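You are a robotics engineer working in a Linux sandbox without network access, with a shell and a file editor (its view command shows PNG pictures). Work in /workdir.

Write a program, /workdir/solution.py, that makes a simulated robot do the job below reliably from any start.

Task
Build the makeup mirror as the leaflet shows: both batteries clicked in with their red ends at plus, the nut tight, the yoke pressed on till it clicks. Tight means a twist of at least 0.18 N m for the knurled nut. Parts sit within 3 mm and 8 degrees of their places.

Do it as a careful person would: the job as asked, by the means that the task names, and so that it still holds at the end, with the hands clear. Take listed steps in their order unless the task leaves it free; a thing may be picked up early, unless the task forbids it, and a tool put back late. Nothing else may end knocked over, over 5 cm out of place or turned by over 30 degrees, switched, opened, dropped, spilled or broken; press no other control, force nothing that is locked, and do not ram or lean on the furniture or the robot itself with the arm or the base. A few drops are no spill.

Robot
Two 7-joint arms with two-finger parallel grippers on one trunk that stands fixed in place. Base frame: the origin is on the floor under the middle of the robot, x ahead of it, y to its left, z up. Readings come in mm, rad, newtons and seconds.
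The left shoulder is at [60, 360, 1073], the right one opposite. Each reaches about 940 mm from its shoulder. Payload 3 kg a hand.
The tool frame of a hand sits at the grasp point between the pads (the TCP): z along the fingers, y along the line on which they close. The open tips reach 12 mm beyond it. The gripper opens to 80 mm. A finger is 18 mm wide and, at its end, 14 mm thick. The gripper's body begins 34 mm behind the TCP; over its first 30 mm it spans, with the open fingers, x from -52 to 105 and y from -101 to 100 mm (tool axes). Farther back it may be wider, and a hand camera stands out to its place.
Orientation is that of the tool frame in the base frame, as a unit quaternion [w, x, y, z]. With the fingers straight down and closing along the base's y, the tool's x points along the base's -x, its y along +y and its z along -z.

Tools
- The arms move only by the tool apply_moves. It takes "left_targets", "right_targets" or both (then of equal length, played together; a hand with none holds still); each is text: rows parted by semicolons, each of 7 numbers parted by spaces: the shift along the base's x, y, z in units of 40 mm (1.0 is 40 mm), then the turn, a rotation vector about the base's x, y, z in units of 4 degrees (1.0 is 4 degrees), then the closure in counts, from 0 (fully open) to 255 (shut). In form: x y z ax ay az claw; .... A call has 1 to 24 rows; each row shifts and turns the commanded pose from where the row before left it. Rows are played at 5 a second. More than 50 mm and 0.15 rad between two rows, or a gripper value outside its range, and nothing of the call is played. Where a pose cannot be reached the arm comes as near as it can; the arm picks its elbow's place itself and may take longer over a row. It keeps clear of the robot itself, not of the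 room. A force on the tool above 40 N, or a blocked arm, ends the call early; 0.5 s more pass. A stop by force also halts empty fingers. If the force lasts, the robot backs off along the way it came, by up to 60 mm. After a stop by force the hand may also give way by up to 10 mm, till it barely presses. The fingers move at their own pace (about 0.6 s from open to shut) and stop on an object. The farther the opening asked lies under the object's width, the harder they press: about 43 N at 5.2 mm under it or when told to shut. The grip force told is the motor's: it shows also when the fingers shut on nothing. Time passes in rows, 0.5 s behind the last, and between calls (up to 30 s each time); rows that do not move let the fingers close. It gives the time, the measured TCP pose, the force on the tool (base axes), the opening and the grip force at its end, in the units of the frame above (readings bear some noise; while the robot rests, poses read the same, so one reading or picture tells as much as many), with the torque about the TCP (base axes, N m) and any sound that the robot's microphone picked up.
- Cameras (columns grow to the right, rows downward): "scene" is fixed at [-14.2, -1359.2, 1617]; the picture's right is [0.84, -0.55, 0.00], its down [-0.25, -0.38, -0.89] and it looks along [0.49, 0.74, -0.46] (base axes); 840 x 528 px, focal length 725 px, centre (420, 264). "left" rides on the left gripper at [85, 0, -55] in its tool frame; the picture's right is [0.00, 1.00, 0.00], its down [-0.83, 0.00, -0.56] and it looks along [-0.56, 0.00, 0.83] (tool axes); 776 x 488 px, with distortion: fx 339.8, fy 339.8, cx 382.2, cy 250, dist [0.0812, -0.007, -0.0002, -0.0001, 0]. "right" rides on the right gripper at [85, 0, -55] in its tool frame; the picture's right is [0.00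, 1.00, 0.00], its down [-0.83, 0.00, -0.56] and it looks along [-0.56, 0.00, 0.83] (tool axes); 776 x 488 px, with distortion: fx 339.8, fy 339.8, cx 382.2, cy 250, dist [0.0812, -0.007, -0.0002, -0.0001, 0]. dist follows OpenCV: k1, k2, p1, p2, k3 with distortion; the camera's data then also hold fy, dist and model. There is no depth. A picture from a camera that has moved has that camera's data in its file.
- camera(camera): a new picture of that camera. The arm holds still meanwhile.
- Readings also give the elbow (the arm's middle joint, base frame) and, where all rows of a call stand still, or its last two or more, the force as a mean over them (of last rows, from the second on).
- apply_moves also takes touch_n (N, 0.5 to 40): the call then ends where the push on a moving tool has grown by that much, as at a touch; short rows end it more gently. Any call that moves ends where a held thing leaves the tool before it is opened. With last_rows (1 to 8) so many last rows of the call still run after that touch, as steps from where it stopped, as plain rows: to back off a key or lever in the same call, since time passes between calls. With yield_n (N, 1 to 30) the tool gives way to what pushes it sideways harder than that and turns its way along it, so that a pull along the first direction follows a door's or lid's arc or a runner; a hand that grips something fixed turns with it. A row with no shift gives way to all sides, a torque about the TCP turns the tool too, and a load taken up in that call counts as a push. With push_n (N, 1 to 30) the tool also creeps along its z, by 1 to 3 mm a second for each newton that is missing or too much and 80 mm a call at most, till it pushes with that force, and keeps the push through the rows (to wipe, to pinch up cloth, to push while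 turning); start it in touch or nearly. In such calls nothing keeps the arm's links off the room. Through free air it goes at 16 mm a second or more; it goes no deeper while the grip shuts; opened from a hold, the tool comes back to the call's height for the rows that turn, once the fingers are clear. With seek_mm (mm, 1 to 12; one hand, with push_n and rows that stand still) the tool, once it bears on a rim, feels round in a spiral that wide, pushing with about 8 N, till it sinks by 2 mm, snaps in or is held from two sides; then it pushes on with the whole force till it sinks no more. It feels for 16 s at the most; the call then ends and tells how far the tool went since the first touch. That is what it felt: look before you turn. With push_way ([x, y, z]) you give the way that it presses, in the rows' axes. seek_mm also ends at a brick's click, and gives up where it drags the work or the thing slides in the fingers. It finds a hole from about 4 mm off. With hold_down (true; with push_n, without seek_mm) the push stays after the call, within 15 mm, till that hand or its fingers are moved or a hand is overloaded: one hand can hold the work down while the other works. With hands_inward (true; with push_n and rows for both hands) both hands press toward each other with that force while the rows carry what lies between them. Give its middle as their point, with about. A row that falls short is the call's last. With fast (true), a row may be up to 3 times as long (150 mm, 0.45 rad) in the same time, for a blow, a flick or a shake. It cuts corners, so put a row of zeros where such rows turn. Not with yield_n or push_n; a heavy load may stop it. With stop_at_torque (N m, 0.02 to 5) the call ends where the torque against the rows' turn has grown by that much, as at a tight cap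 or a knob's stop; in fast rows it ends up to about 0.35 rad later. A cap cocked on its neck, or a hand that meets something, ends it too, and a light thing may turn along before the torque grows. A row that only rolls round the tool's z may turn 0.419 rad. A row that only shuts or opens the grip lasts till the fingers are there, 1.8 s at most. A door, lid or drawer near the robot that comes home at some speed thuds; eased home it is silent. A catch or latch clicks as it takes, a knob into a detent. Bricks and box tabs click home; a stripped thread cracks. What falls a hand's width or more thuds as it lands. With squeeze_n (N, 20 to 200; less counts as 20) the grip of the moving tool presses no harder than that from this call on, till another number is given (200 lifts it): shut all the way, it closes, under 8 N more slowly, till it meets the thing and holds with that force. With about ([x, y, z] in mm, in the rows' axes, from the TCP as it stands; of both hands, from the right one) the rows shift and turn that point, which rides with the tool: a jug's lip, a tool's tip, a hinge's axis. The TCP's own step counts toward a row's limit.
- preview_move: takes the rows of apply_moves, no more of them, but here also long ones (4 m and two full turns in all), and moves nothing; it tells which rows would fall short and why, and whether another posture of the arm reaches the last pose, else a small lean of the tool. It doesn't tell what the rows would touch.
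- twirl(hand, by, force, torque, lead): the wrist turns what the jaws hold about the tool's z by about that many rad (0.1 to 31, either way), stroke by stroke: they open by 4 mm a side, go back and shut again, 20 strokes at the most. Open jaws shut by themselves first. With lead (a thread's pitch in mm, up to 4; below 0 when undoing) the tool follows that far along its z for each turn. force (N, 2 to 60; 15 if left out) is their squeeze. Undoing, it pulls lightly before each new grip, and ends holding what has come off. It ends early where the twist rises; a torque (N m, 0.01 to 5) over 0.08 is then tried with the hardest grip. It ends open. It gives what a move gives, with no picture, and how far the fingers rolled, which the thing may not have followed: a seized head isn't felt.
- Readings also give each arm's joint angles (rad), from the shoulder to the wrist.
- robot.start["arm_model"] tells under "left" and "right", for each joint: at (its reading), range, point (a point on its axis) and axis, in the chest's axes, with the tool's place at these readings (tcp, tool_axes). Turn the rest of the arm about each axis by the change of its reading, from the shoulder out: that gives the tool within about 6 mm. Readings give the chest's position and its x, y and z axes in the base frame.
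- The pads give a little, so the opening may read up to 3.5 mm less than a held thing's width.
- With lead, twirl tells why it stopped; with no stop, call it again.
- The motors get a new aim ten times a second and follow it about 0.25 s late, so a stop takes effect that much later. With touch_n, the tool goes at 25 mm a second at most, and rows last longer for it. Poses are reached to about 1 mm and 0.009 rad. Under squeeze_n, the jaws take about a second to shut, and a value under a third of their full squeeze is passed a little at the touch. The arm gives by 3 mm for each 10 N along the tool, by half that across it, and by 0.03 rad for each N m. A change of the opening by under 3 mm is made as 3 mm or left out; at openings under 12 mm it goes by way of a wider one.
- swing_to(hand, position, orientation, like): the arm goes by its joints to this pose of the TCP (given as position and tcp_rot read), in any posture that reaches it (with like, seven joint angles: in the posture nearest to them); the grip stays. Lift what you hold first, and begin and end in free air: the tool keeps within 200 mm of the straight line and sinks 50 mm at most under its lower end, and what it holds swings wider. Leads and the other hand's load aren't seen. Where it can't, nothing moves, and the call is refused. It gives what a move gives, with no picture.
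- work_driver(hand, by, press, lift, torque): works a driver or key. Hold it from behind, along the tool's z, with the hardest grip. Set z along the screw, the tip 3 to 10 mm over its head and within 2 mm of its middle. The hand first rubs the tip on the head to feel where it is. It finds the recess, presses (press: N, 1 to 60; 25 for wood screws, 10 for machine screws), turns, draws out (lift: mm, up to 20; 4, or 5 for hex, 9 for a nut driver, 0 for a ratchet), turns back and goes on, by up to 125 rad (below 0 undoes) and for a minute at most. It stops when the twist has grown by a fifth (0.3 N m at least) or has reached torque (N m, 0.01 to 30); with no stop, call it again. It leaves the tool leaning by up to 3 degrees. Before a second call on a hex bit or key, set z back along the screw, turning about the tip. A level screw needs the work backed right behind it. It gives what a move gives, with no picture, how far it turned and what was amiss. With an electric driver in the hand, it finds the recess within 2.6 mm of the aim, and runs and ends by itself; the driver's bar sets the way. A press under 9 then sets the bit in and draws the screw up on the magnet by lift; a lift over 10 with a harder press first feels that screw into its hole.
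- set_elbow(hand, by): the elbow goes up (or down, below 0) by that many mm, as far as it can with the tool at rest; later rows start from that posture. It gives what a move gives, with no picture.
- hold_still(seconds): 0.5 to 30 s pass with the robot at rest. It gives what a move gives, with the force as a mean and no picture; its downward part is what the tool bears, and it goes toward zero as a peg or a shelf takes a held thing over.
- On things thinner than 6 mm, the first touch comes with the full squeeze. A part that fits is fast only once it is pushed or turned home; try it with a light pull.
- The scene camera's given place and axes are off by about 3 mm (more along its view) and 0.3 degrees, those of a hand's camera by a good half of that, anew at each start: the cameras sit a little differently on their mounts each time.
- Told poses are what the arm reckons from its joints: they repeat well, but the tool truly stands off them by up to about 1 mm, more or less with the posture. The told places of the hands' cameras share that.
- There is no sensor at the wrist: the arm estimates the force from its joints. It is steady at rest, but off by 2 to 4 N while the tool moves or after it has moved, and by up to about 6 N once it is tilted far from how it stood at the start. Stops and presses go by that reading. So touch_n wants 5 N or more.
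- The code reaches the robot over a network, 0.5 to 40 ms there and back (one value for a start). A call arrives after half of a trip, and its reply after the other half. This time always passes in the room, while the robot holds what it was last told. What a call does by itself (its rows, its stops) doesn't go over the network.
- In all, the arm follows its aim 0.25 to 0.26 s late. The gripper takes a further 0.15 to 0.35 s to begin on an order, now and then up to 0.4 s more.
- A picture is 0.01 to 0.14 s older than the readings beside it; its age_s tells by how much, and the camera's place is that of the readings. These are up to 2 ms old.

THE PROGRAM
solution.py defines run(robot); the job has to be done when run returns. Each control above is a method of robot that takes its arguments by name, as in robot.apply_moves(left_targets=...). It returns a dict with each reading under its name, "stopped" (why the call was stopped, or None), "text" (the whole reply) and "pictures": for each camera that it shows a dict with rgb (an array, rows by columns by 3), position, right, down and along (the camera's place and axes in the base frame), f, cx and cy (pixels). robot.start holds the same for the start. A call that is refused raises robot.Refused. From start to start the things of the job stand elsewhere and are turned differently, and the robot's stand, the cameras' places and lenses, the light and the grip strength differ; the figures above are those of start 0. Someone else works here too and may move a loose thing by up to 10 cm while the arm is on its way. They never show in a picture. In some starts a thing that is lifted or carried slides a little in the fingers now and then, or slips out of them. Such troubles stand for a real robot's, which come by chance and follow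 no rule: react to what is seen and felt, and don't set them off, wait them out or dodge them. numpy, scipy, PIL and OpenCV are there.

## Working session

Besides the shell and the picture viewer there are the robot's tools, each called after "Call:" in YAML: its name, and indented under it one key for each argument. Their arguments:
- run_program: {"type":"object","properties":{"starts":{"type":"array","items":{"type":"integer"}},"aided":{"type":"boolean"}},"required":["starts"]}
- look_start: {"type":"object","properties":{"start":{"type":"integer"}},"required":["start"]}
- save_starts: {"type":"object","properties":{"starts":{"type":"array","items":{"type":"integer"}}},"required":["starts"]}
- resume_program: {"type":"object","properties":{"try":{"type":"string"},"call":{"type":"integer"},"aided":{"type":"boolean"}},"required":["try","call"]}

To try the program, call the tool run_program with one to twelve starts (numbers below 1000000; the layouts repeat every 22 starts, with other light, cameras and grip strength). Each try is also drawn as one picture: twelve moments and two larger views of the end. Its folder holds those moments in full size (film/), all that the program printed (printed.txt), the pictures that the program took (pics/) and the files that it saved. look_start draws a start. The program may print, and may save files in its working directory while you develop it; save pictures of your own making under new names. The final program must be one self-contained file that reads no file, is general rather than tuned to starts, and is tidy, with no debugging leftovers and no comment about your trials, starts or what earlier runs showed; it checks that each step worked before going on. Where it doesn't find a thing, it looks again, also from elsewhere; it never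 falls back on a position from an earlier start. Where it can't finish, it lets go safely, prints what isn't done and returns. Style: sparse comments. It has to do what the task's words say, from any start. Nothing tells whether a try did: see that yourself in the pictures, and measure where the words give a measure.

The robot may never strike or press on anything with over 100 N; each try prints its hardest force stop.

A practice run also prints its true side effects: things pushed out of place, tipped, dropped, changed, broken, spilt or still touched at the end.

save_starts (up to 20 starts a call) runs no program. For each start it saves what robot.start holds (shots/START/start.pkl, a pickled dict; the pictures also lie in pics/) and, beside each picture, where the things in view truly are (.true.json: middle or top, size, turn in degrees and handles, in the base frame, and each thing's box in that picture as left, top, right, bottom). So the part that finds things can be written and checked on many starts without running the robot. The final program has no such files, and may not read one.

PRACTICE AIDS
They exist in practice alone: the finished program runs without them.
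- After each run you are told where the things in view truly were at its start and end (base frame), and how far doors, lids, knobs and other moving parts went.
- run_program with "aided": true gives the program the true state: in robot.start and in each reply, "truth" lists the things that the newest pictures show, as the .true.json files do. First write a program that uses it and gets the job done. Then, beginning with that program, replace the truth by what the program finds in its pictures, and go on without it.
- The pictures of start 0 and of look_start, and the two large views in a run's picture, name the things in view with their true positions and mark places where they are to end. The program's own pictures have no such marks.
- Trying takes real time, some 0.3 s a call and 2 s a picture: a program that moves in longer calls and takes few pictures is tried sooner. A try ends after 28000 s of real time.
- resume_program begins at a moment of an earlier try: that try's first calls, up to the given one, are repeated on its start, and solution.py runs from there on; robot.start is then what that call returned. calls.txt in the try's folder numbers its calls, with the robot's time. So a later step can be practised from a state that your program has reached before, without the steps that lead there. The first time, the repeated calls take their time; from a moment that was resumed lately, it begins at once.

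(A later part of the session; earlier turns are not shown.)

Call:
run_program:
  starts: [23,24,27,33,36,37,41,42]
  aided: true

```text
start 23: the program ran to its end; ended at 405 s after 344 calls; force stops 0; side effects: none; picture: runs/038_start23/film.png
truly, at the start (base frame, mm): mirror base middle [669.0, -235.0, 794.0], turned -49.0 degrees; battery cover middle [739.0, -45.0, 759.0], turned 89.0 degrees; column middle [512.0, -134.0, 752.0], turned 14.0 degrees; mirror head middle [798.0, -518.0, 813.0], turned -57.0 degrees; battery middle [575.0, -55.0, 755.0], turned -98.0 degrees; battery middle [619.0, -61.0, 755.0], turned 82.0 degrees; knurled nut middle [547.0, 40.0, 746.0], turned -175.0 degrees; yoke middle [644.0, -562.0, 797.0], turned -73.0 degrees; mirror rest middle [798.0, -518.0, 779.0], turned -57.0 degrees; yoke rest middle [644.0, -562.0, 752.0], turned -73.0 degrees; battery rest middle [597.0, -58.0, 746.0], turned -98.0 degrees
truly, at the end (base frame, mm): mirror base middle [668.0, -234.0, 794.0], turned -64.0 degrees; battery cover middle [741.0, -98.0, 759.0], turned 74.0 degrees; column middle [512.0, -134.0, 752.0], turned 14.0 degrees; mirror head middle [798.0, -518.0, 813.0], turned -57.0 degrees; battery middle [692.0, -222.0, 767.0], turned -64.0 degrees; battery middle [644.0, -246.0, 767.0], turned -63.0 degrees; knurled nut middle [547.0, 40.0, 746.0], turned -175.0 degrees; yoke middle [644.0, -562.0, 797.0], turned -73.0 degrees; yoke rest middle [644.0, -562.0, 752.0], turned -73.0 degrees
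the cover: a pose was out of reach
the cover: a pose was out of reach
the cover: a pose was out of reach
the cover: a pose was out of reach
the cover: a pose was out of reach
the cover: a pose was out of reach
the cover: a pose was out of reach
the cover: a pose was out of reach
the cover: a pose was out of reach
the cover: a pose was out of reach
Not done: the cover, the column, the nut, tightening the nut, reading the blade, the yoke, the mirror head, putting the head's rest back

start 24: the program ran to its end; ended at 775 s after 518 calls; force stops 0; side effects: none; picture: runs/038_start24/film.png
truly, at the start (base frame, mm): mirror base middle [740.0, -76.0, 794.0], turned -114.0 degrees; battery cover middle [643.0, 217.0, 759.0], turned 168.0 degrees; column middle [597.0, -88.0, 752.0], turned -48.0 degrees; mirror head middle [770.0, -533.0, 813.0], turned -81.0 degrees; battery middle [485.0, 14.0, 755.0], turned -94.0 degrees; battery middle [529.0, 10.0, 755.0], turned 86.0 degrees; knurled nut middle [756.0, 86.0, 746.0], turned 45.0 degrees; yoke middle [582.0, -342.0, 797.0], turned -100.0 degrees; yoke rest middle [582.0, -342.0, 752.0], turned -100.0 degrees; battery rest middle [507.0, 12.0, 746.0], turned -94.0 degrees
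truly, at the end (base frame, mm): mirror base middle [743.0, -73.0, 794.0], turned -133.0 degrees; battery cover middle [744.0, -73.0, 775.0], turned 34.0 degrees; column middle [743.0, -73.0, 807.0], turned -77.0 degrees; mirror head middle [743.0, -73.0, 919.0], turned 49.0 degrees; knurled nut middle [743.0, -73.0, 826.0], turned -2.0 degrees; yoke middle [743.0, -73.0, 880.0], turned 49.0 degrees; yoke rest middle [582.0, -343.0, 752.0], turned -102.0 degrees
the yoke: dropped on purpose
the mirror head: dropped on purpose
The mirror is built.

start 27: the program ran to its end; ended at 611 s after 435 calls; force stops 1, the hardest at 40 N; side effects: none; picture: runs/038_start27/film.png
truly, at the start (base frame, mm): mirror base middle [666.0, -227.0, 794.0], turned -177.0 degrees; battery cover middle [837.0, -140.0, 759.0], turned -176.0 degrees; column middle [763.0, -1.0, 752.0], turned 67.0 degrees; mirror head middle [953.0, -515.0, 813.0], turned -89.0 degrees; battery middle [596.0, -61.0, 755.0], turned -86.0 degrees; battery middle [640.0, -57.0, 755.0], turned 94.0 degrees; knurled nut middle [753.0, 88.0, 746.0], turned -50.0 degrees; yoke middle [733.0, -456.0, 797.0], turned -106.0 degrees; yoke rest middle [733.0, -456.0, 752.0], turned -106.0 degrees; battery rest middle [618.0, -59.0, 746.0], turned -86.0 degrees; mirror rest middle [953.0, -515.0, 779.0], turned -89.0 degrees
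truly, at the end (base frame, mm): mirror base middle [661.0, -231.0, 794.0], turned 170.0 degrees; battery cover middle [661.0, -231.0, 775.0], turned -155.0 degrees; column middle [661.0, -231.0, 807.0], turned -30.0 degrees; mirror head middle [662.0, -231.0, 919.0], turned 171.0 degrees; battery middle [657.0, -258.0, 767.0], turned 171.0 degrees; battery middle [666.0, -205.0, 767.0], turned 169.0 degrees; knurled nut middle [661.0, -231.0, 826.0], turned 156.0 degrees; yoke middle [661.0, -231.0, 880.0], turned -10.0 degrees; yoke rest middle [733.0, -456.0, 752.0], turned -107.0 degrees
the yoke: dropped on purpose
the mirror head: the head rest is not where it was
the mirror head: dropped on purpose
The mirror is built.

start 33: the program ran to its end; ended at 6669 s after 2545 calls; force stops 0; side effects: none; picture: runs/038_start33/film.png
truly, at the start (base frame, mm): mirror base middle [691.0, -214.0, 794.0], turned -147.0 degrees; battery cover middle [500.0, -159.0, 759.0], turned 17.0 degrees; column middle [675.0, 206.0, 752.0], turned 72.0 degrees; mirror head middle [704.0, -482.0, 813.0], turned -88.0 degrees; battery middle [586.0, 112.0, 755.0], turned -106.0 degrees; battery middle [629.0, 101.0, 755.0], turned 74.0 degrees; knurled nut middle [576.0, 224.0, 746.0], turned -29.0 degrees; yoke middle [542.0, -436.0, 797.0], turned -104.0 degrees; battery rest middle [607.0, 106.0, 746.0], turned -106.0 degrees; yoke rest middle [542.0, -436.0, 752.0], turned -104.0 degrees; mirror leaflet middle [918.0, 128.0, 873.0], turned -95.0 degrees; mirror rest middle [704.0, -482.0, 779.0], turned -88.0 degrees
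truly, at the end (base frame, mm): mirror base middle [650.0, -105.0, 794.0], turned -158.0 degrees; battery cover middle [649.0, -105.0, 775.0], turned 40.0 degrees; column middle [650.0, -105.0, 807.0], turned -27.0 degrees; mirror head middle [800.0, -236.0, 748.0], turned 179.0 degrees; battery middle [660.0, -130.0, 767.0], turned -157.0 degrees; battery middle [640.0, -80.0, 767.0], turned -157.0 degrees; knurled nut middle [650.0, -105.0, 826.0], turned -98.0 degrees; yoke middle [650.0, -105.0, 880.0], turned -158.0 degrees; yoke rest middle [541.0, -435.0, 752.0], turned -106.0 degrees; mirror rest middle [704.0, -482.0, 779.0], turned -88.0 degrees
the yoke: dropped on purpose
the mirror head: dropped on purpose
the mirror head: the head could not be gripped where it was
the mirror head: the head cannot be gripped where it is
the mirror head: the head cannot be gripped where it is
the mirror head: the head cannot be gripped where it is
the mirror head: the head cannot be gripped where it is
the mirror head: the head cannot be gripped where it is
the mirror head: the head cannot be gripped where it is
the mirror head: the head cannot be gripped where it is
the mirror head: the head cannot be gripped where it is
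Not done: the mirror head, putting the head's rest back

start 36: the program ran to its end; ended at 695 s after 597 calls; force stops 0; side effects: none; picture: runs/038_start36/film.png
truly, at the start (base frame, mm): mirror base middle [772.0, -267.0, 794.0], turned 180.0 degrees; battery cover middle [603.0, -152.0, 759.0], turned -88.0 degrees; column middle [784.0, -86.0, 752.0], turned 49.0 degrees; mirror head middle [831.0, -477.0, 813.0], turned -90.0 degrees; battery middle [693.0, 65.0, 755.0], turned -126.0 degrees; battery middle [729.0, 39.0, 755.0], turned 54.0 degrees; knurled nut middle [562.0, 210.0, 746.0], turned 111.0 degrees; yoke middle [629.0, -481.0, 797.0], turned -60.0 degrees; yoke rest middle [629.0, -481.0, 752.0], turned -60.0 degrees; battery rest middle [711.0, 52.0, 746.0], turned -126.0 degrees; mirror rest middle [831.0, -477.0, 779.0], turned -90.0 degrees
truly, at the end (base frame, mm): mirror base middle [772.0, -266.0, 794.0], turned 165.0 degrees; battery cover middle [773.0, -267.0, 775.0], turned -74.0 degrees; column middle [773.0, -266.0, 807.0], turned 16.0 degrees; mirror head middle [586.0, -340.0, 798.0], turned 180.0 degrees; battery middle [765.0, -292.0, 767.0], turned 166.0 degrees; battery middle [779.0, -240.0, 767.0], turned 165.0 degrees; knurled nut middle [772.0, -266.0, 826.0], turned 54.0 degrees; yoke middle [772.0, -266.0, 880.0], turned -16.0 degrees; yoke rest middle [627.0, -482.0, 752.0], turned -64.0 degrees; mirror rest middle [834.0, -480.0, 779.0], turned -89.0 degrees
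the yoke: dropped on purpose
the yoke: stopped in row 7 (right hand): the force on the tool changed by as muc
the yoke: stopped in row 7 (right hand): the force on the tool changed by as muc
the yoke: stopped in row 7 (right hand): the force on the tool changed by as muc
the mirror head: dropped on purpose
the mirror head: the head is not where it was
the mirror head: a pose was out of reach
the mirror head: a pose was out of reach
the mirror head: there is no free way
the mirror head: there is no free way
the mirror head: there is no free way
the mirror head: there is no free way
the mirror head: there is no free way
the mirror head: there is no free way
Not done: the mirror head, putting the head's rest back
clearing the hand: there is no free way
clearing the hand: there is no free way
clearing the hand: there is no free way
clearing the hand: there is no free way
clearing the hand: there is no free way
clearing the hand: there is no free way
clearing the hand: there is no free way
clearing the hand: there is no free way
clearing the hand: there is no free way
clearing the hand: there is no free way

start 37: the program ran to its end; ended at 2134 s after 1333 calls; force stops 1, the hardest at 42 N; side effects: lm head was dropped, not set down; lm yoke was dropped, not set down; picture: runs/038_start37/film.png
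truly, at the start (base frame, mm): mirror base middle [641.0, -152.0, 794.0], turned -47.0 degrees; battery cover middle [662.0, 231.0, 759.0], turned -174.0 degrees; column middle [655.0, 125.0, 752.0], turned 28.0 degrees; mirror head middle [774.0, -482.0, 813.0], turned -65.0 degrees; battery middle [530.0, 31.0, 755.0], turned -79.0 degrees; battery middle [573.0, 39.0, 755.0], turned 101.0 degrees; knurled nut middle [535.0, 229.0, 746.0], turned 130.0 degrees; yoke middle [609.0, -336.0, 797.0], turned -109.0 degrees; yoke rest middle [609.0, -336.0, 752.0], turned -109.0 degrees; battery rest middle [552.0, 35.0, 746.0], turned -79.0 degrees; mirror leaflet middle [972.0, -47.0, 873.0], turned -74.0 degrees
truly, at the end (base frame, mm): mirror base middle [633.0, -118.0, 794.0], turned -83.0 degrees; battery cover middle [634.0, -117.0, 775.0], turned 88.0 degrees; column middle [633.0, -117.0, 807.0], turned -25.0 degrees; mirror head middle [717.0, -266.0, 798.0], turned 180.0 degrees; battery middle [660.0, -114.0, 767.0], turned -83.0 degrees; battery middle [607.0, -121.0, 767.0], turned -83.0 degrees; knurled nut middle [633.0, -118.0, 826.0], turned 59.0 degrees; yoke middle [633.0, -118.0, 880.0], turned -83.0 degrees; yoke rest middle [610.0, -337.0, 752.0], turned -111.0 degrees; mirror rest middle [776.0, -481.0, 779.0], turned -65.0 degrees
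the yoke: dropped on purpose
the yoke: the yoke is not where it was
the mirror head: dropped on purpose
the mirror head: the head could not be gripped where it was
the mirror head: the head cannot be gripped where it is
the mirror head: the head cannot be gripped where it is
the mirror head: the head cannot be gripped where it is
the mirror head: the head cannot be gripped where it is
the mirror head: the head cannot be gripped where it is
the mirror head: the head cannot be gripped where it is
the mirror head: the head cannot be gripped where it is
the mirror head: the head is not where it was
Not done: the mirror head, putting the head's rest back
clearing the hand: a pose was out of reach
clearing the hand: a pose was out of reach
clearing the hand: a pose was out of reach
clearing the hand: a pose was out of reach
clearing the hand: a pose was out of reach
clearing the hand: a pose was out of reach
clearing the hand: a pose was out of reach
clearing the hand: a pose was out of reach
clearing the hand: a pose was out of reach
clearing the hand: a pose was out of reach

start 41: the program ran to its end; ended at 842 s after 1377 calls; force stops 0; side effects: none; picture: runs/038_start41/film.png
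truly, at the start (base frame, mm): mirror base middle [777.0, -179.0, 794.0], turned -93.0 degrees; battery cover middle [776.0, 6.0, 759.0], turned -39.0 degrees; column middle [749.0, 160.0, 752.0], turned -171.0 degrees; mirror head middle [775.0, -379.0, 813.0], turned -102.0 degrees; battery middle [590.0, 42.0, 755.0], turned -63.0 degrees; battery middle [629.0, 63.0, 755.0], turned 117.0 degrees; knurled nut middle [670.0, 221.0, 746.0], turned -30.0 degrees; yoke middle [573.0, -418.0, 797.0], turned -90.0 degrees; battery rest middle [609.0, 52.0, 746.0], turned -63.0 degrees; yoke rest middle [573.0, -418.0, 752.0], turned -90.0 degrees; mirror rest middle [775.0, -379.0, 779.0], turned -102.0 degrees
truly, at the end (base frame, mm): mirror base middle [811.0, -231.0, 794.0], turned -100.0 degrees; battery cover middle [811.0, -231.0, 775.0], turned -44.0 degrees; column middle [811.0, -230.0, 807.0], turned 71.0 degrees; mirror head middle [811.0, -230.0, 919.0], turned 80.0 degrees; battery middle [838.0, -235.0, 767.0], turned -100.0 degrees; battery middle [785.0, -226.0, 767.0], turned -99.0 degrees; knurled nut middle [811.0, -231.0, 826.0], turned -156.0 degrees; yoke middle [811.0, -231.0, 880.0], turned -100.0 degrees; yoke rest middle [569.0, -418.0, 752.0], turned -90.0 degrees
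the first battery: stopped in row 5 (right hand): the held thing left the tool; the comma
the yoke: dropped on purpose
the yoke: the yoke could not be gripped where it was
the yoke: the yoke could not be gripped where it was
the mirror head: dropped on purpose
The mirror is built.

start 42: the program ran to its end; ended at 970 s after 686 calls; force stops 1, the hardest at 45 N; side effects: none; picture: runs/038_start42/film.png
truly, at the start (base frame, mm): mirror base middle [704.0, -151.0, 794.0], turned -80.0 degrees; battery cover middle [631.0, 263.0, 759.0], turned -31.0 degrees; column middle [730.0, 2.0, 752.0], turned -144.0 degrees; mirror head middle [816.0, -497.0, 813.0], turned -88.0 degrees; battery middle [608.0, 49.0, 755.0], turned -112.0 degrees; battery middle [649.0, 32.0, 755.0], turned 68.0 degrees; knurled nut middle [779.0, 102.0, 746.0], turned -126.0 degrees; yoke middle [651.0, -500.0, 797.0], turned -59.0 degrees; battery rest middle [628.0, 41.0, 746.0], turned -112.0 degrees; yoke rest middle [651.0, -500.0, 752.0], turned -59.0 degrees
truly, at the end (base frame, mm): mirror base middle [705.0, -148.0, 794.0], turned -86.0 degrees; battery cover middle [706.0, -147.0, 775.0], turned -133.0 degrees; column middle [706.0, -147.0, 807.0], turned -160.0 degrees; mirror head middle [705.0, -148.0, 919.0], turned -84.0 degrees; battery middle [732.0, -146.0, 767.0], turned -86.0 degrees; battery middle [679.0, -150.0, 767.0], turned -86.0 degrees; knurled nut middle [705.0, -148.0, 826.0], turned 122.0 degrees; yoke middle [705.0, -148.0, 880.0], turned -83.0 degrees; yoke rest middle [649.0, -501.0, 752.0], turned -60.0 degrees
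the yoke: dropped on purpose
the yoke: the yoke is not where it was
the yoke: the yoke is not where it was
the yoke: the yoke is not where it was
the yoke: the yoke is not where it was
the yoke: the yoke is not where it was
the mirror head: dropped on purpose
the mirror head: stopped in row 5 (right hand): the held thing left the tool; the comma
the mirror head: stopped in row 5 (right hand): the held thing left the tool; the comma
the mirror head: stopped in row 3 (right hand): the held thing left the tool; the comma
The mirror is built.
```

```bash
cd /workdir; dev/lg 038_start23 "===== the second battery" 230 | grep -v "^ " | head -40
```

```text
[105] ===== the second battery
[107] plan right cover 3.4 w 26.6 yaw 135 tilt 42 yaw 42 tilt 42
[109] way False 0 32 [905. 905. 905. 905. 905. 905. 905.]
[110]   mv r t142 21 (736.6 -44.1 853.7) y135 e (0.0 -0.1 0.1) 0.4 F (-0.4 -1.2 0.6) Tz 0.14 w79.6  
[111] look r cover (739 -45 759) y89 t0
[111] measure 0.96 cover (737.5 -45.7 739.5) -0.1 err (-1.5 -0.7 -0.0)
[112]   mv r t144 5 (736.5 -44.9 805.4) y134 e (-0.1 -0.0 -0.2) 0.5 F (-0.9 -2.4 -1.6) Tz 0.14 w79.6  
[113] look r cover (739 -45 759) y89 t0
[113] measure 0.91 cover (737.5 -45.7 739.2) -0.0 err (-1.5 -0.7 -0.3)
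[114]   mv r t145 2 (736.5 -45.0 805.1) y134 e (0.0 -0.1 -0.3) 0.0 F (-0.9 -2.2 -1.5) Tz 0.13 w54.6  
[115]   mv r t147 7 (737.2 -45.3 784.3) y135 e (0.6 -0.4 0.7) 0.3 F (-0.7 -4.1 -1.7) Tz 0.24 w54.6 touch_n=10 
[116]   mv r t148 2 (737.2 -45.4 784.3) y135 e (0.0 -0.1 0.0) 0.0 F (-0.9 -4.0 -1.8) Tz 0.24 w26.6  
[117]   mv r t150 5 (737.3 -45.4 808.9) y135 e (0.1 0.0 -0.4) 0.0 F (-0.9 -1.4 -1.7) Tz 0.09 w26.6  
[118] look r cover (738 -46 784) y89 t0
[118] hold cover 0.80 0.81 (0.4 0.1 0.1 -0.2 0.2 -0.2) (0.4 0.2 0.1 -0.1 0.3 -0.1)
[118] held cover (736.3 -47.2 764.0) 0.1 err (-1.7 -1.2 -0.5)
[120] preview right hand would fall short: row 12, 13, 14, 15 (row 12: the arm is stretched; short by 7.0 mm and 0.105 rad; no clear posture reaches the last pose from here; it does with the tool turned by [0.052, 
[121] preview right hand would fall short: row 12, 13, 14, 15 (row 12: the arm is stretched; short by 7.0 mm and 0.105 rad; another posture of the arm reaches the last pose)
[122] preview right hand would fall short: row 12, 13 (row 12: the arm is stretched; short by 37.0 mm and 0.0 rad; no clear posture reaches the last pose from here; it does with the tool turned by [0.052, -0.454, 0
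[123] preview right hand would fall short: row 14, 15 (row 14: the arm is stretched; short by 30.0 mm and 0.0 rad; no clear posture reaches the last pose from here; it does with the tool turned by [0.052, -0.454, 0
[124] preview right hand would fall short: row 9, 10, 11, 12, 13, 14, 15, 16, 17, 18, 19, 20 (row 9: joint 7 at its end (1 is at the shoulder); short by 25.0 mm and 0.105 rad; no clear posture reaches the last pose
[125] preview right hand would fall short: row 9, 10, 11, 12, 13, 14, 15, 16, 17 (row 9: joint 7 at its end (1 is at the shoulder); short by 21.0 mm and 0.279 rad; no clear posture reaches the last pose from here; 
[126] preview right hand would fall short: row 10, 11, 12, 13, 14, 15, 16, 17, 18 (row 10: joint 7 at its end (1 is at the shoulder); short by 30.0 mm and 0.384 rad; no clear posture reaches the last pose from here
[126] way poor [-20]
[127]   mv r t163 16 (743.5 -127.5 865.5) y70 e (-6.7 33.4 -53.3) 28.7 F (-0.8 -1.8 -0.3) Tz -0.01 w26.6  
[128]   mv r t164 7 (742.2 -130.3 867.6) y68 e (-8.0 30.6 -51.2) 27.4 F (-0.8 -3.1 -1.6) Tz -0.05 w26.6  
[129]   mv r t165 6 (741.7 -131.3 868.3) y68 e (-8.5 29.6 -50.5) 26.9 F (0.2 -3.6 -1.8) Tz -0.15 w26.6  
[130]   mv r t166 6 (739.3 -133.3 871.4) y67 e (-10.9 27.6 -47.4) 25.7 F (-0.1 -2.5 -1.2) Tz -0.26 w26.6  
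[130] TROUBLE the cover a pose was out of reach
[132]   mv r t168 1 (739.0 -134.4 880.2) y67 e (-0.5 -0.6 -1.0) 0.1 F (0.4 -2.0 -1.1) Tz -0.03 w26.6  
[133] look r ..|battery (692 -222 767) y-64 t44
[133] hold cover 0.79 0.79 (0.5 -0.1 0.2 -0.3 0.1 -0.3) (0.5 -0.1 0.2 -0.3 0.1 -0.3)
[133] held cover (738.4 -127.3 835.8) -68.9 err (-2.1 0.2 -1.0)
[136] preview right hand would fall short: row 2, 3, 4, 5 (row 2: the arm is stretched; short by 14.0 mm and 0.07 rad; no clear posture reaches the last pose from here; it does with the tool turned by [0.035, -0.45
[137] preview right hand would fall short: row 2, 3, 4, 5 (row 2: the arm is stretched; short by 14.0 mm and 0.07 rad; another posture of the arm reaches the last pose)
[138] preview right hand would fall short: row 13, 14, 15, 16 (row 13: the arm is stretched; short by 13.0 mm and 0.0 rad; no clear posture reaches the last pose from here; it does with the tool turned by [0.035, -
[139] preview right hand would fall short: row 18, 19, 20 (row 18: the arm is stretched; short by 28.0 mm and 0.0 rad; no clear posture reaches the last pose from here; it does with the tool turned by [0.035, -0.45
[140] preview right hand would fall short: row 3, 4, 5, 6, 7, 8, 9, 10, 11, 12, 13, 14, 15, 16, 17, 18, 19, 20, 21, 22, 23 (row 3: the arm is stretched; short by 15.0 mm and 0.279 rad; no clear posture reaches the 
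[141] preview right hand would fall short: row 11, 12, 13, 14, 15, 16, 17, 18, 19 (row 11: joint 7 at its end (1 is at the shoulder); short by 23.0 mm and 0.314 rad; no clear posture reaches the last pose from here
[142] preview right hand would fall short: row 12, 13, 14, 15, 16, 17, 18, 19, 20 (row 12: joint 7 at its end (1 is at the shoulder); short by 15.0 mm and 0.209 rad; no clear posture reaches the last pose from here
```

```bash
cd /workdir; grep "real time" runs/038*/log.txt; for s in 33; do echo == $s; dev/lg 038_start$s "DROPPED head" 150 | grep -E "plan|relay|shove|TROUBLE|note|measure" | head -40; done
```

```text
runs/038_start23/log.txt:[344] real time 571
runs/038_start24/log.txt:[518] real time 883
runs/038_start27/log.txt:[435] real time 658
runs/038_start33/log.txt:[2545] real time 9291
runs/038_start36/log.txt:[597] real time 745
runs/038_start37/log.txt:[1333] real time 2478
runs/038_start41/log.txt:[1377] real time 1040
runs/038_start42/log.txt:[686] real time 955
== 33
[322] TROUBLE the mirror head dropped on purpose
[337] note head (821.7 -316.8 748.9) -16.4 err (-1.3 0.2 0.9) yaw -0.4
[337] shoves [(-3, 'base', '(-22.6 128.0)'), (-2, 'base', '(-25.0 43.3)'), (-1, 'base', '(-15.6 88.6)'), (-1, 'base', '(65.0 112.6)')]
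[339] shove base (695.4 -305.7 757.0) (-22.6 128.0 0.0)
[349] TROUBLE the mirror head the head could not be gripped where it was
[364] note base (647.8 -104.9 740.3) 0.9 err (-2.0 -0.1 0.8) yaw -21.1
[367] measure 0.48 base (647.4 -105.9 740.8) 0.8 err (-2.3 -0.9 1.3) yaw -21.2
[370] measure 0.49 base (646.7 -106.8 740.8) 4.7 err (-3.0 -1.6 1.3) yaw -17.3
[370] measure 0.84 base (646.8 -106.8 740.8) 22.2 err (-3.0 -1.6 1.3) yaw 0.2
[382] note head (821.8 -317.2 748.4) 163.9 err (-1.2 -0.2 0.4) yaw -0.1
[384] plan right head 15.5 w 14.6 yaw -16 tilt 0 yaw 180 tilt 0
[386] plan right head 15.6 w 14.6 yaw -16 tilt 0 yaw 45 tilt 0
[388] plan right head 15.5 w 14.6 yaw -16 tilt 0 yaw 90 tilt 0
[390] plan right head 15.8 w 14.6 yaw -16 tilt 0 yaw -45 tilt 0
[392] plan right head 15.5 w 14.6 yaw -16 tilt 0 yaw 180 tilt 0
[394] plan right head 15.6 w 14.6 yaw -16 tilt 0 yaw 45 tilt 0
[396] plan right head 15.5 w 14.6 yaw -16 tilt 0 yaw 90 tilt 0
[398] plan right head 15.8 w 14.6 yaw -16 tilt 0 yaw -45 tilt 0
[400] plan right head 15.5 w 14.6 yaw -16 tilt 0 yaw 180 tilt 0
[402] plan right head 15.8 w 14.6 yaw -16 tilt 0 yaw 45 tilt 0
[404] plan right head 15.4 w 14.6 yaw -16 tilt 0 yaw 90 tilt 0
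[406] plan right head 15.4 w 14.6 yaw -16 tilt 0 yaw 135 tilt 0
[408] plan right head 15.5 w 14.6 yaw -16 tilt 0 yaw 180 tilt 0
[410] plan right head 15.8 w 14.6 yaw -16 tilt 0 yaw 45 tilt 0
[412] plan right head 15.4 w 14.6 yaw -16 tilt 0 yaw 90 tilt 0
[414] plan right head 15.4 w 14.6 yaw -16 tilt 0 yaw 135 tilt 0
[416] plan right head 15.4 w 14.6 yaw -16 tilt 0 yaw 180 tilt 0
[418] plan right head 15.2 w 14.6 yaw 164 tilt 0 yaw 45 tilt 0
[420] plan right head 15.3 w 14.6 yaw -16 tilt 0 yaw 90 tilt 0
[422] plan right head 16.7 w 14.6 yaw -16 tilt 0 yaw -45 tilt 0
[424] plan right head 15.4 w 14.6 yaw -16 tilt 0 yaw 180 tilt 0
[426] plan right head 15.2 w 14.6 yaw 164 tilt 0 yaw 45 tilt 0
[428] plan right head 15.3 w 14.6 yaw -16 tilt 0 yaw 90 tilt 0
[430] plan right head 16.7 w 14.6 yaw -16 tilt 0 yaw -45 tilt 0
[432] plan right head 15.4 w 14.6 yaw -16 tilt 0 yaw 180 tilt 0
[434] plan right head 15.2 w 14.6 yaw -16 tilt 0 yaw 45 tilt 0
[436] plan right head 15.6 w 14.6 yaw 164 tilt 0 yaw -90 tilt 0
[438] plan right head 15.3 w 14.6 yaw -16 tilt 0 yaw 135 tilt 0
[440] plan right head 15.4 w 14.6 yaw -16 tilt 0 yaw 180 tilt 0
[442] plan right head 15.2 w 14.6 yaw -16 tilt 0 yaw 45 tilt 0
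```

```bash
cd /workdir; dev/lg 038_start36 "DROPPED head" 210 | grep -v "look r\|^ " | awk '/no free way/{c++} c<1{print}' | tail -42
```

```text
[430] held head (605.1 -338.3 817.3) 0.5 err (0.1 0.7 -1.7) yaw 0.5
[431]   mv r t614 1 (553.0 -332.0 865.2) y-108 e (-0.5 -0.2 0.1) 0.5 F (-1.4 1.2 0.4) Tz 0.00 w15.4 touch_n=10 
[432]   mv r t616 9 (552.8 -331.3 848.8) y-108 e (-0.2 0.7 1.7) 0.3 F (-3.5 0.8 3.6) Tz 0.04 w15.4 touch_n=7 
[433]   mv r t618 2 (552.8 -331.3 848.8) y-108 e (0.0 0.0 0.0) 0.2 F (-2.7 1.1 1.3) Tz 0.03 w33.3  
[434]   mv r t619 5 (521.1 -331.9 878.9) y-108 e (-0.2 0.1 -2.0) 0.0 F (-1.5 0.6 1.2) Tz -0.09 w33.3  
[435]   mv r t621 2 (521.4 -331.9 878.8) y-108 e (0.3 0.0 -0.1) 0.0 F (-1.2 0.3 1.4) Tz -0.07 w79.7  
[436] measure 0.17 head (598.9 -341.1 797.4) 3.6 err (12.9 -1.1 -0.6) yaw 3.6
[436] TROUBLE the mirror head the head is not where it was
[438]   mv r t623 2 (521.4 -331.9 878.8) y-108 e (0.0 0.0 0.0) 0.0 F (-1.3 0.3 1.3) Tz -0.08 w79.7  
[439]   mv r t625 6 (500.2 -332.5 899.9) y-108 e (-0.2 -0.1 -0.3) 0.1 F (-1.3 0.2 0.2) Tz 0.00 w79.7  
[440] preview right hand would fall short: row 9, 10, 11, 12, 13, 14, 15, 16, 17, 18, 19, 20, 21, 22 (row 9: joint 5, 6 at its end (1 is at the shoulder); short by 4.0 mm and 0.07 rad; another posture of the ar
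[441] preview right hand would fall short: row 9, 10, 11, 12, 13, 14, 15, 16, 17, 18 (row 9: joint 5, 6, 7 at its end (1 is at the shoulder); short by 3.0 mm and 0.105 rad; another posture of the arm reaches th
[442] preview right hand would fall short: row 11, 12, 13, 14, 15, 16, 17, 18, 19, 20 (row 11: joint 5, 7 at its end (1 is at the shoulder); short by 9.0 mm and 0.454 rad; another posture of the arm reaches the
[443] preview right hand would fall short: row 7, 8, 9, 10, 11, 12, 13 (row 7: joint 5, 6 at its end (1 is at the shoulder); short by 26.0 mm and 0.035 rad; another posture of the arm reaches the last pose)
[444] preview right hand would fall short: row 7, 8, 9, 10, 11, 12, 13 (row 7: joint 5, 6 at its end (1 is at the shoulder); short by 32.0 mm and 0.035 rad; another posture of the arm reaches the last pose)
[445] preview right hand would fall short: row 4, 5, 6, 7, 8, 9, 10, 11, 12, 13 (row 4: joint 5, 6 at its end (1 is at the shoulder); short by 41.0 mm and 0.0 rad; another posture of the arm reaches the last po
[445] way poor [-35, -35]
[446]   mv r t627 22 (500.4 -333.2 1033.8) y-108 e (-72.1 -81.6 62.3) 66.2 F (-1.8 -0.4 0.2) Tz 0.15 w79.7  
[448]   mv r t629 43 (504.3 -332.1 1028.9) y-124 e (-68.2 -80.5 57.4) 74.2 F (-2.0 0.9 1.2) Tz 0.11 w79.7  
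[450]   mv r t631 41 (507.1 -330.9 1023.7) y-140 e (-65.4 -79.3 52.2) 84.9 F (-3.4 0.9 1.9) Tz 0.00 w79.7  
[452]   mv r t633 39 (509.6 -330.0 1019.8) y-152 e (-62.9 -78.4 48.3) 93.7 F (-2.3 0.8 1.9) Tz -0.04 w79.7  
[452] TROUBLE the mirror head a pose was out of reach
[454]   mv r t636 2 (509.5 -329.9 1019.9) y-152 e (0.0 0.1 0.0) 0.0 F (-2.3 0.8 2.0) Tz -0.03 w79.7  
[455] preview right hand would fall short: row 2, 3, 4, 5, 6, 7, 8, 9, 10, 11, 12, 13, 14, 15, 16, 17, 18 (row 2: joint 5, 6 at its end (1 is at the shoulder); short by 5.0 mm and 0.209 rad; another posture of 
[456] preview right hand would fall short: row 6, 7, 8, 9, 10, 11, 12, 13, 14, 15, 16, 17, 18, 19, 20, 21, 22, 23 (row 6: joint 5, 6 at its end (1 is at the shoulder); short by 3.0 mm and 0.14 rad; another post
[457] preview right hand would fall short: row 4, 5, 6, 7, 8, 9, 10, 11, 12, 13, 14, 15, 16, 17 (row 4: joint 5, 6 at its end (1 is at the shoulder); short by 3.0 mm and 0.14 rad; another posture of the arm rea
[458] preview right hand would fall short: row 1, 2, 3, 4, 5, 6, 7, 8, 9 (row 1: joint 5, 6 at its end (1 is at the shoulder); short by 24.0 mm and 0.017 rad; another posture of the arm reaches the last pose)
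[459] preview right hand would fall short: row 3, 4, 5, 6, 7, 8, 9, 10, 11, 12, 13, 14 (row 3: joint 5, 6 at its end (1 is at the shoulder); short by 37.0 mm and 0.0 rad; another posture of the arm reaches the 
[460] preview right hand would fall short: row 4, 5, 6, 7, 8, 9, 10, 11, 12, 13, 14, 15, 16 (row 4: joint 5, 6 at its end (1 is at the shoulder); short by 48.0 mm and 0.0 rad; another posture of the arm reaches
[460] way poor [-45]
[461]   mv r t637 23 (509.4 -331.2 1029.8) y-153 e (-31.1 -59.9 58.3) 112.9 F (-1.7 0.4 0.4) Tz 0.00 w79.7  
[463]   mv r t639 35 (511.3 -329.8 1023.2) y-169 e (-29.2 -58.5 51.7) 126.4 F (-1.6 -0.1 1.4) Tz 0.07 w79.7  
[465]   mv r t641 33 (512.5 -329.2 1018.0) y179 e (-28.0 -57.9 46.5) 137.0 F (-2.4 0.6 1.7) Tz 0.10 w79.7  
[467]   mv r t643 31 (512.4 -328.0 1013.1) y167 e (-28.1 -56.7 41.6) 148.3 F (-2.3 0.0 2.0) Tz 0.17 w79.7  
[467] TROUBLE the mirror head a pose was out of reach
[469]   mv r t645 2 (512.4 -328.2 1013.2) y167 e (0.0 0.0 0.0) 0.0 F (-2.3 -0.2 2.1) Tz 0.18 w79.7  
[470] preview right hand would fall short: row 2, 3, 4, 5, 6, 7, 8, 9, 10, 11, 12, 13 (row 2: joint 5, 6 at its end (1 is at the shoulder); short by 6.0 mm and 0.07 rad; another posture of the arm reaches the l
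[471] preview right hand would fall short: row 4, 5, 6, 7, 8, 9, 10, 11, 12, 13, 14, 15, 16, 17 (row 4: joint 5, 6 at its end (1 is at the shoulder); short by 4.0 mm and 0.052 rad; another posture of the arm re
[472] preview right hand would fall short: row 5, 6, 7, 8, 9, 10, 11, 12, 13, 14, 15, 16, 17, 18, 19 (row 5: joint 5, 6 at its end (1 is at the shoulder); short by 10.0 mm and 0.175 rad; another posture of the 
[473] preview right hand would fall short: row 2, 3, 4, 5, 6, 7, 8, 9, 10, 11, 12, 13, 14, 15, 16 (row 2: joint 5, 6 at its end (1 is at the shoulder); short by 42.0 mm and 0.017 rad; another posture of the arm
[474] preview right hand would fall short: row 3, 4, 5, 6, 7, 8, 9, 10, 11, 12, 13, 14, 15, 16, 17, 18, 19 (row 3: joint 5, 6 at its end (1 is at the shoulder); short by 43.0 mm and 0.017 rad; another posture o
[475] preview right hand would fall short: row 4, 5, 6, 7, 8, 9, 10, 11, 12, 13, 14, 15, 16, 17, 18, 19, 20, 21 (row 4: joint 5, 6 at its end (1 is at the shoulder); short by 52.0 mm and 0.0 rad; another postur
```

```bash
cd /workdir; wc -l dev/src/*.py; cat dev/src/b_arm.py
```

```text
   130 dev/src/a2_parts.py
   480 dev/src/a_vision.py
   206 dev/src/b_arm.py
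   328 dev/src/c_plan.py
   779 dev/src/d_job.py
     5 dev/src/e_run.py
     9 dev/src/x1.py
     8 dev/src/x2.py
    57 dev/src/z_debug.py
  2002 total


# ---------------------------------------------------------------- arms

DOWN = np.diag([-1.0, 1.0, -1.0])
OPEN = 80.0
Posture = collections.namedtuple("Posture", "wrist forearm pin bend roll")


class Trouble(Exception):
    """A step did not go as planned."""


def hand(yaw, lean=0.0, roll=0.0):
    """Fingers down with the camera toward yaw + 180; lean raises the camera's side."""
    return turn(Z, yaw) @ turn(X, roll) @ turn(Y, lean) @ DOWN


def shifted(T, by):
    return frame(T[:3, 3] + by, T[:3, :3])


def lifted(T, by):
    """A hand pose drawn back as steeply as it can be without a finger crossing the gap between them."""
    return shifted(T, by * unit(Z - T[2, 1] * T[:3, 1]))


def spins(axis, angles):
    return [frame(rotation=turn(axis, angle)) for angle in angles]


def tilt_and_yaw(T):
    axis = np.cross(-Z, T[:3, 2])
    tilt = unit(axis) * math.atan2(norm(axis), -T[2, 2])
    return tilt, heading(-Rot.from_rotvec(-tilt).apply(T[:3, 0]))


def gap(A, B):
    return norm(A[:3, 3] - B[:3, 3]), norm(six_of(inv(A) @ B)[3:])


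class Arm:
    def __init__(self, robot, side):
        self.robot, self.side, self.reading, self.opening = robot, side, robot.start, OPEN
        chest = frame(robot.start["chest position"], np.transpose(robot.start["chest axes"]))
        self.shoulder = apply(chest, robot.start["arm_model"][side]["point"][0])
        model = robot.start["arm_model"][side]
        self.roll_range = np.sort(np.degrees(model["range"][6]) * np.dot(model["axis"][6], model["tool_axes"][2]))
        self.told_mount = inv(self.pose) @ camera_pose(robot.start["pictures"][side])
        self.mount, self.calibrated, self.wood, self.clicked = self.told_mount, False, None, False

    def read(self, name):
        return np.array(self.reading[f"{self.side}_{name}"], float)

    @property
    def pose(self):
        return frame(self.read("position"), Rot.from_quat(np.roll(self.read("tcp_rot"), -1)).as_matrix())

    @property
    def width(self):
        return float(self.read("grip_width"))

    def posture(self, T):
        """Estimates the wrist's centre, the directions of the forearm and the wrist's pin, and its bend and roll."""
        flange, z = apply(T, (0, 0, -207)), T[:3, 2]
        wrist = flange - 88 * unit(flange - self.shoulder)
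        for _ in range(3):
            span = wrist - self.shoulder
            length = np.clip(norm(span), 100, 719)
            corner = math.degrees(math.acos((length ** 2 + 393 ** 2 - 327 ** 2) / (2 * length * 393)))
            across_arm = unit(np.cross(Z, span))
            forearm = turn(across_arm, corner + 12) @ unit(span)
            pin = np.cross(forearm, z)
            sign = 1 if pin @ across_arm > -0.3 * norm(pin) else -1
            pin = sign * unit(pin)
            wrist = flange - 88 * np.cross(z, pin)
        bend = sign * math.degrees(math.acos(np.clip(forearm @ z, -1, 1)))
        roll = math.degrees(math.atan2(np.cross(pin, T[:3, 1]) @ z, pin @ T[:3, 1]))
        middle = self.roll_range.mean()
        return Posture(wrist, forearm, pin, bend, middle + wrap(roll - middle))

    def slack(self, T):
        """How far a pose lies inside the arm's reach; below 0 it is out of reach."""
        wrist, _, _, bend, roll = self.posture(T)
        # With the wrist nearly straight, the forearm takes over some of the roll.
        spare_roll = min(roll - self.roll_range[0], self.roll_range[1] - roll) - 5 + max(0, 25 - abs(bend))
        return min(714 - norm(wrist - self.shoulder), bend + 10, 3 * spare_roll)

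    def route(self, start, goal, step=40.0, other_way=False):
        """Poses from start to goal, turning the way round that keeps the wrist in its range."""
        (tilt0, yaw0), (tilt1, yaw1) = tilt_and_yaw(start), tilt_and_yaw(goal)
        radial0, radial1 = (heading(T[:3, 3] - self.shoulder) for T in (start, goal))
        wanted = radial1 - radial0 - (self.posture(goal).roll - self.posture(start).roll)
        swing = wrap(yaw1 - yaw0)
        if abs(swing) > 20:
            swing += 360 * round((wanted - swing) / 360)
        swing -= other_way * math.copysign(360, swing)
        shift = goal[:3, 3] - start[:3, 3]
        tilting = np.degrees(tilt1 - tilt0)
        angle = max(norm(tilting + swing * Rot.from_rotvec(tilt).apply(Z)) for tilt in (tilt0, tilt1))
        count = math.ceil(max(norm(shift) / step, max(angle, math.hypot(swing, norm(tilting))) / 8, 1))
        speeds = np.r_[0.3, 0.7, np.ones(count - 2), 0.7, 0.3] if count > 1 else np.ones(1)
        return [frame(start[:3, 3] + k * shift, Rot.from_rotvec(tilt0 + k * (tilt1 - tilt0)).as_matrix()
                      @ hand(yaw0 + k * swing)) for k in np.cumsum(speeds) / speeds.sum()]

    def rows(self, start, poses):
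        claw = round(255 * (1 - self.opening / OPEN))
        for a, b in zip([start] + poses, poses):
            spin = Rot.from_matrix(b[:3, :3] @ a[:3, :3].T).as_rotvec(degrees=True)
            yield " ".join(f"{v:.4f}" for v in np.r_[(b[:3, 3] - a[:3, 3]) / 40, spin / 4]) + f" {claw}"

    def misses(self, poses):
        """Asks the robot where along the poses the arm would fall short; counts from the end, which is 0."""
        poses = poses[::-math.ceil(len(poses) / 24)][::-1]
        try:
            text = self.robot.preview_move(**{f"{self.side}_targets": ";".join(self.rows(self.pose, poses))})["text"]
        except self.robot.Refused:
            return [0]
        listed = re.search(r"fall short: rows? ([\d, ]+)", text)
        if listed: log('preview', text[:200])  #D
        return [len(poses) - int(row) for row in re.findall(r"\d+", listed[1])] if listed else []

    def reaches(self, *goals, by=()):
        """Whether the arm would get to each of the goals in turn, after going by some poses."""
        poses = list(by)
        for goal in goals:
            poses += self.route(poses[-1] if poses else self.pose, goal)
            if 0 in self.misses(poses):
                return False
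        return True

    def play(self, poses, **options):
        """Moves through the poses; gives why the robot stopped early, or None."""
        rows = list(self.rows(self.pose, poses))
        for i in range(0, len(rows), 24):
            self.reading = self.robot.apply_moves(**{f"{self.side}_targets": ";".join(rows[i:i + 24])}, **options)
            self.clicked |= bool(re.search(r"^heard.*(snap|click)", self.reading["text"], re.M))
            if self.reading["stopped"]:
                break
        log_move(self, poses[-1], len(rows), options)  #D
        return self.reading["stopped"]

    def move(self, goal, step=40.0, **options):
        return self.play(self.route(self.pose, goal, step), **options)

    def go(self, goal, step=40.0, within=None, **options):
        """A move through free air."""
        for _ in range(3):
            stopped = self.move(goal, step, **options)
            if stopped:
                raise Trouble(stopped)
            distance, angle = gap(self.pose, goal)
            if distance < (within or 3) and angle < (within or 2):
                return
        if distance > 4 or angle > 3:
            raise Trouble("a pose was out of reach")

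    def lower(self, depth, force=8, step=4.0):
        """Goes straight down till it touches something; tells whether it did."""
        return bool(self.move(shifted(self.pose, -depth * Z), step, touch_n=force))

    def rise(self, height, step=20.0):
        stopped = self.move(shifted(self.pose, height * Z), step)
        if stopped:
            raise Trouble(stopped)

    def spin(self, degrees, step=20.0, **options):
        """Turns the downward hand about its own axis, anticlockwise from above."""
        count = math.ceil(abs(degrees) / step + 1e-6)
        speeds = np.r_[0.4, np.ones(count), 0.4]
        return self.play([self.pose @ spin for spin in spins(-Z, degrees * np.cumsum(speeds) / speeds.sum())], **options)

    def seek(self):
        """Feels round for the hole under a part that bears on a rim."""
        self.play([self.pose] * 3, push_n=10, seek_mm=6, push_way=[0, 0, -1])

    def press(self):
        """Presses straight down, harder each time, till something has clicked; tells whether it has."""
        for force, step in ((24, 1.2), (32, 1.2), (39, 1.2), (39, 2.5), (39, 4)):
            self.lower(22, force, step)
            if self.clicked:
                return True
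        return False

    def jaws(self, opening):
        self.opening = opening
        self.play([self.pose] * 2)
        return self.width

    def view_of(self, picture):
        tool = camera_pose(picture) @ inv(self.told_mount)
        return View(picture, tool @ self.mount, tool, [(fingers(self.width), tool)], self.wood)

    def look(self):
        view = self.view_of(self.robot.camera(camera=self.side)["pictures"][self.side])
        note_view(view, self)  #D
        return view

    def calibrate(self, picture):
        """Corrects the camera's mount by where the open fingers show in a picture."""
        camera = camera_pose(picture)
        tool = camera @ inv(self.told_mount)
        seen, share = fit(PADS, tool, [View(picture, camera, tool)], np.array([1.5, 1.5, 2.5, 0.15, 0.15, 0.15]), camera, 30)
        log('calib', self.side, f2(six_of(inv(tool) @ seen)), '%.2f' % share)  #D
        if share > 0.65:
            self.mount, self.calibrated = inv(seen) @ camera, True
```

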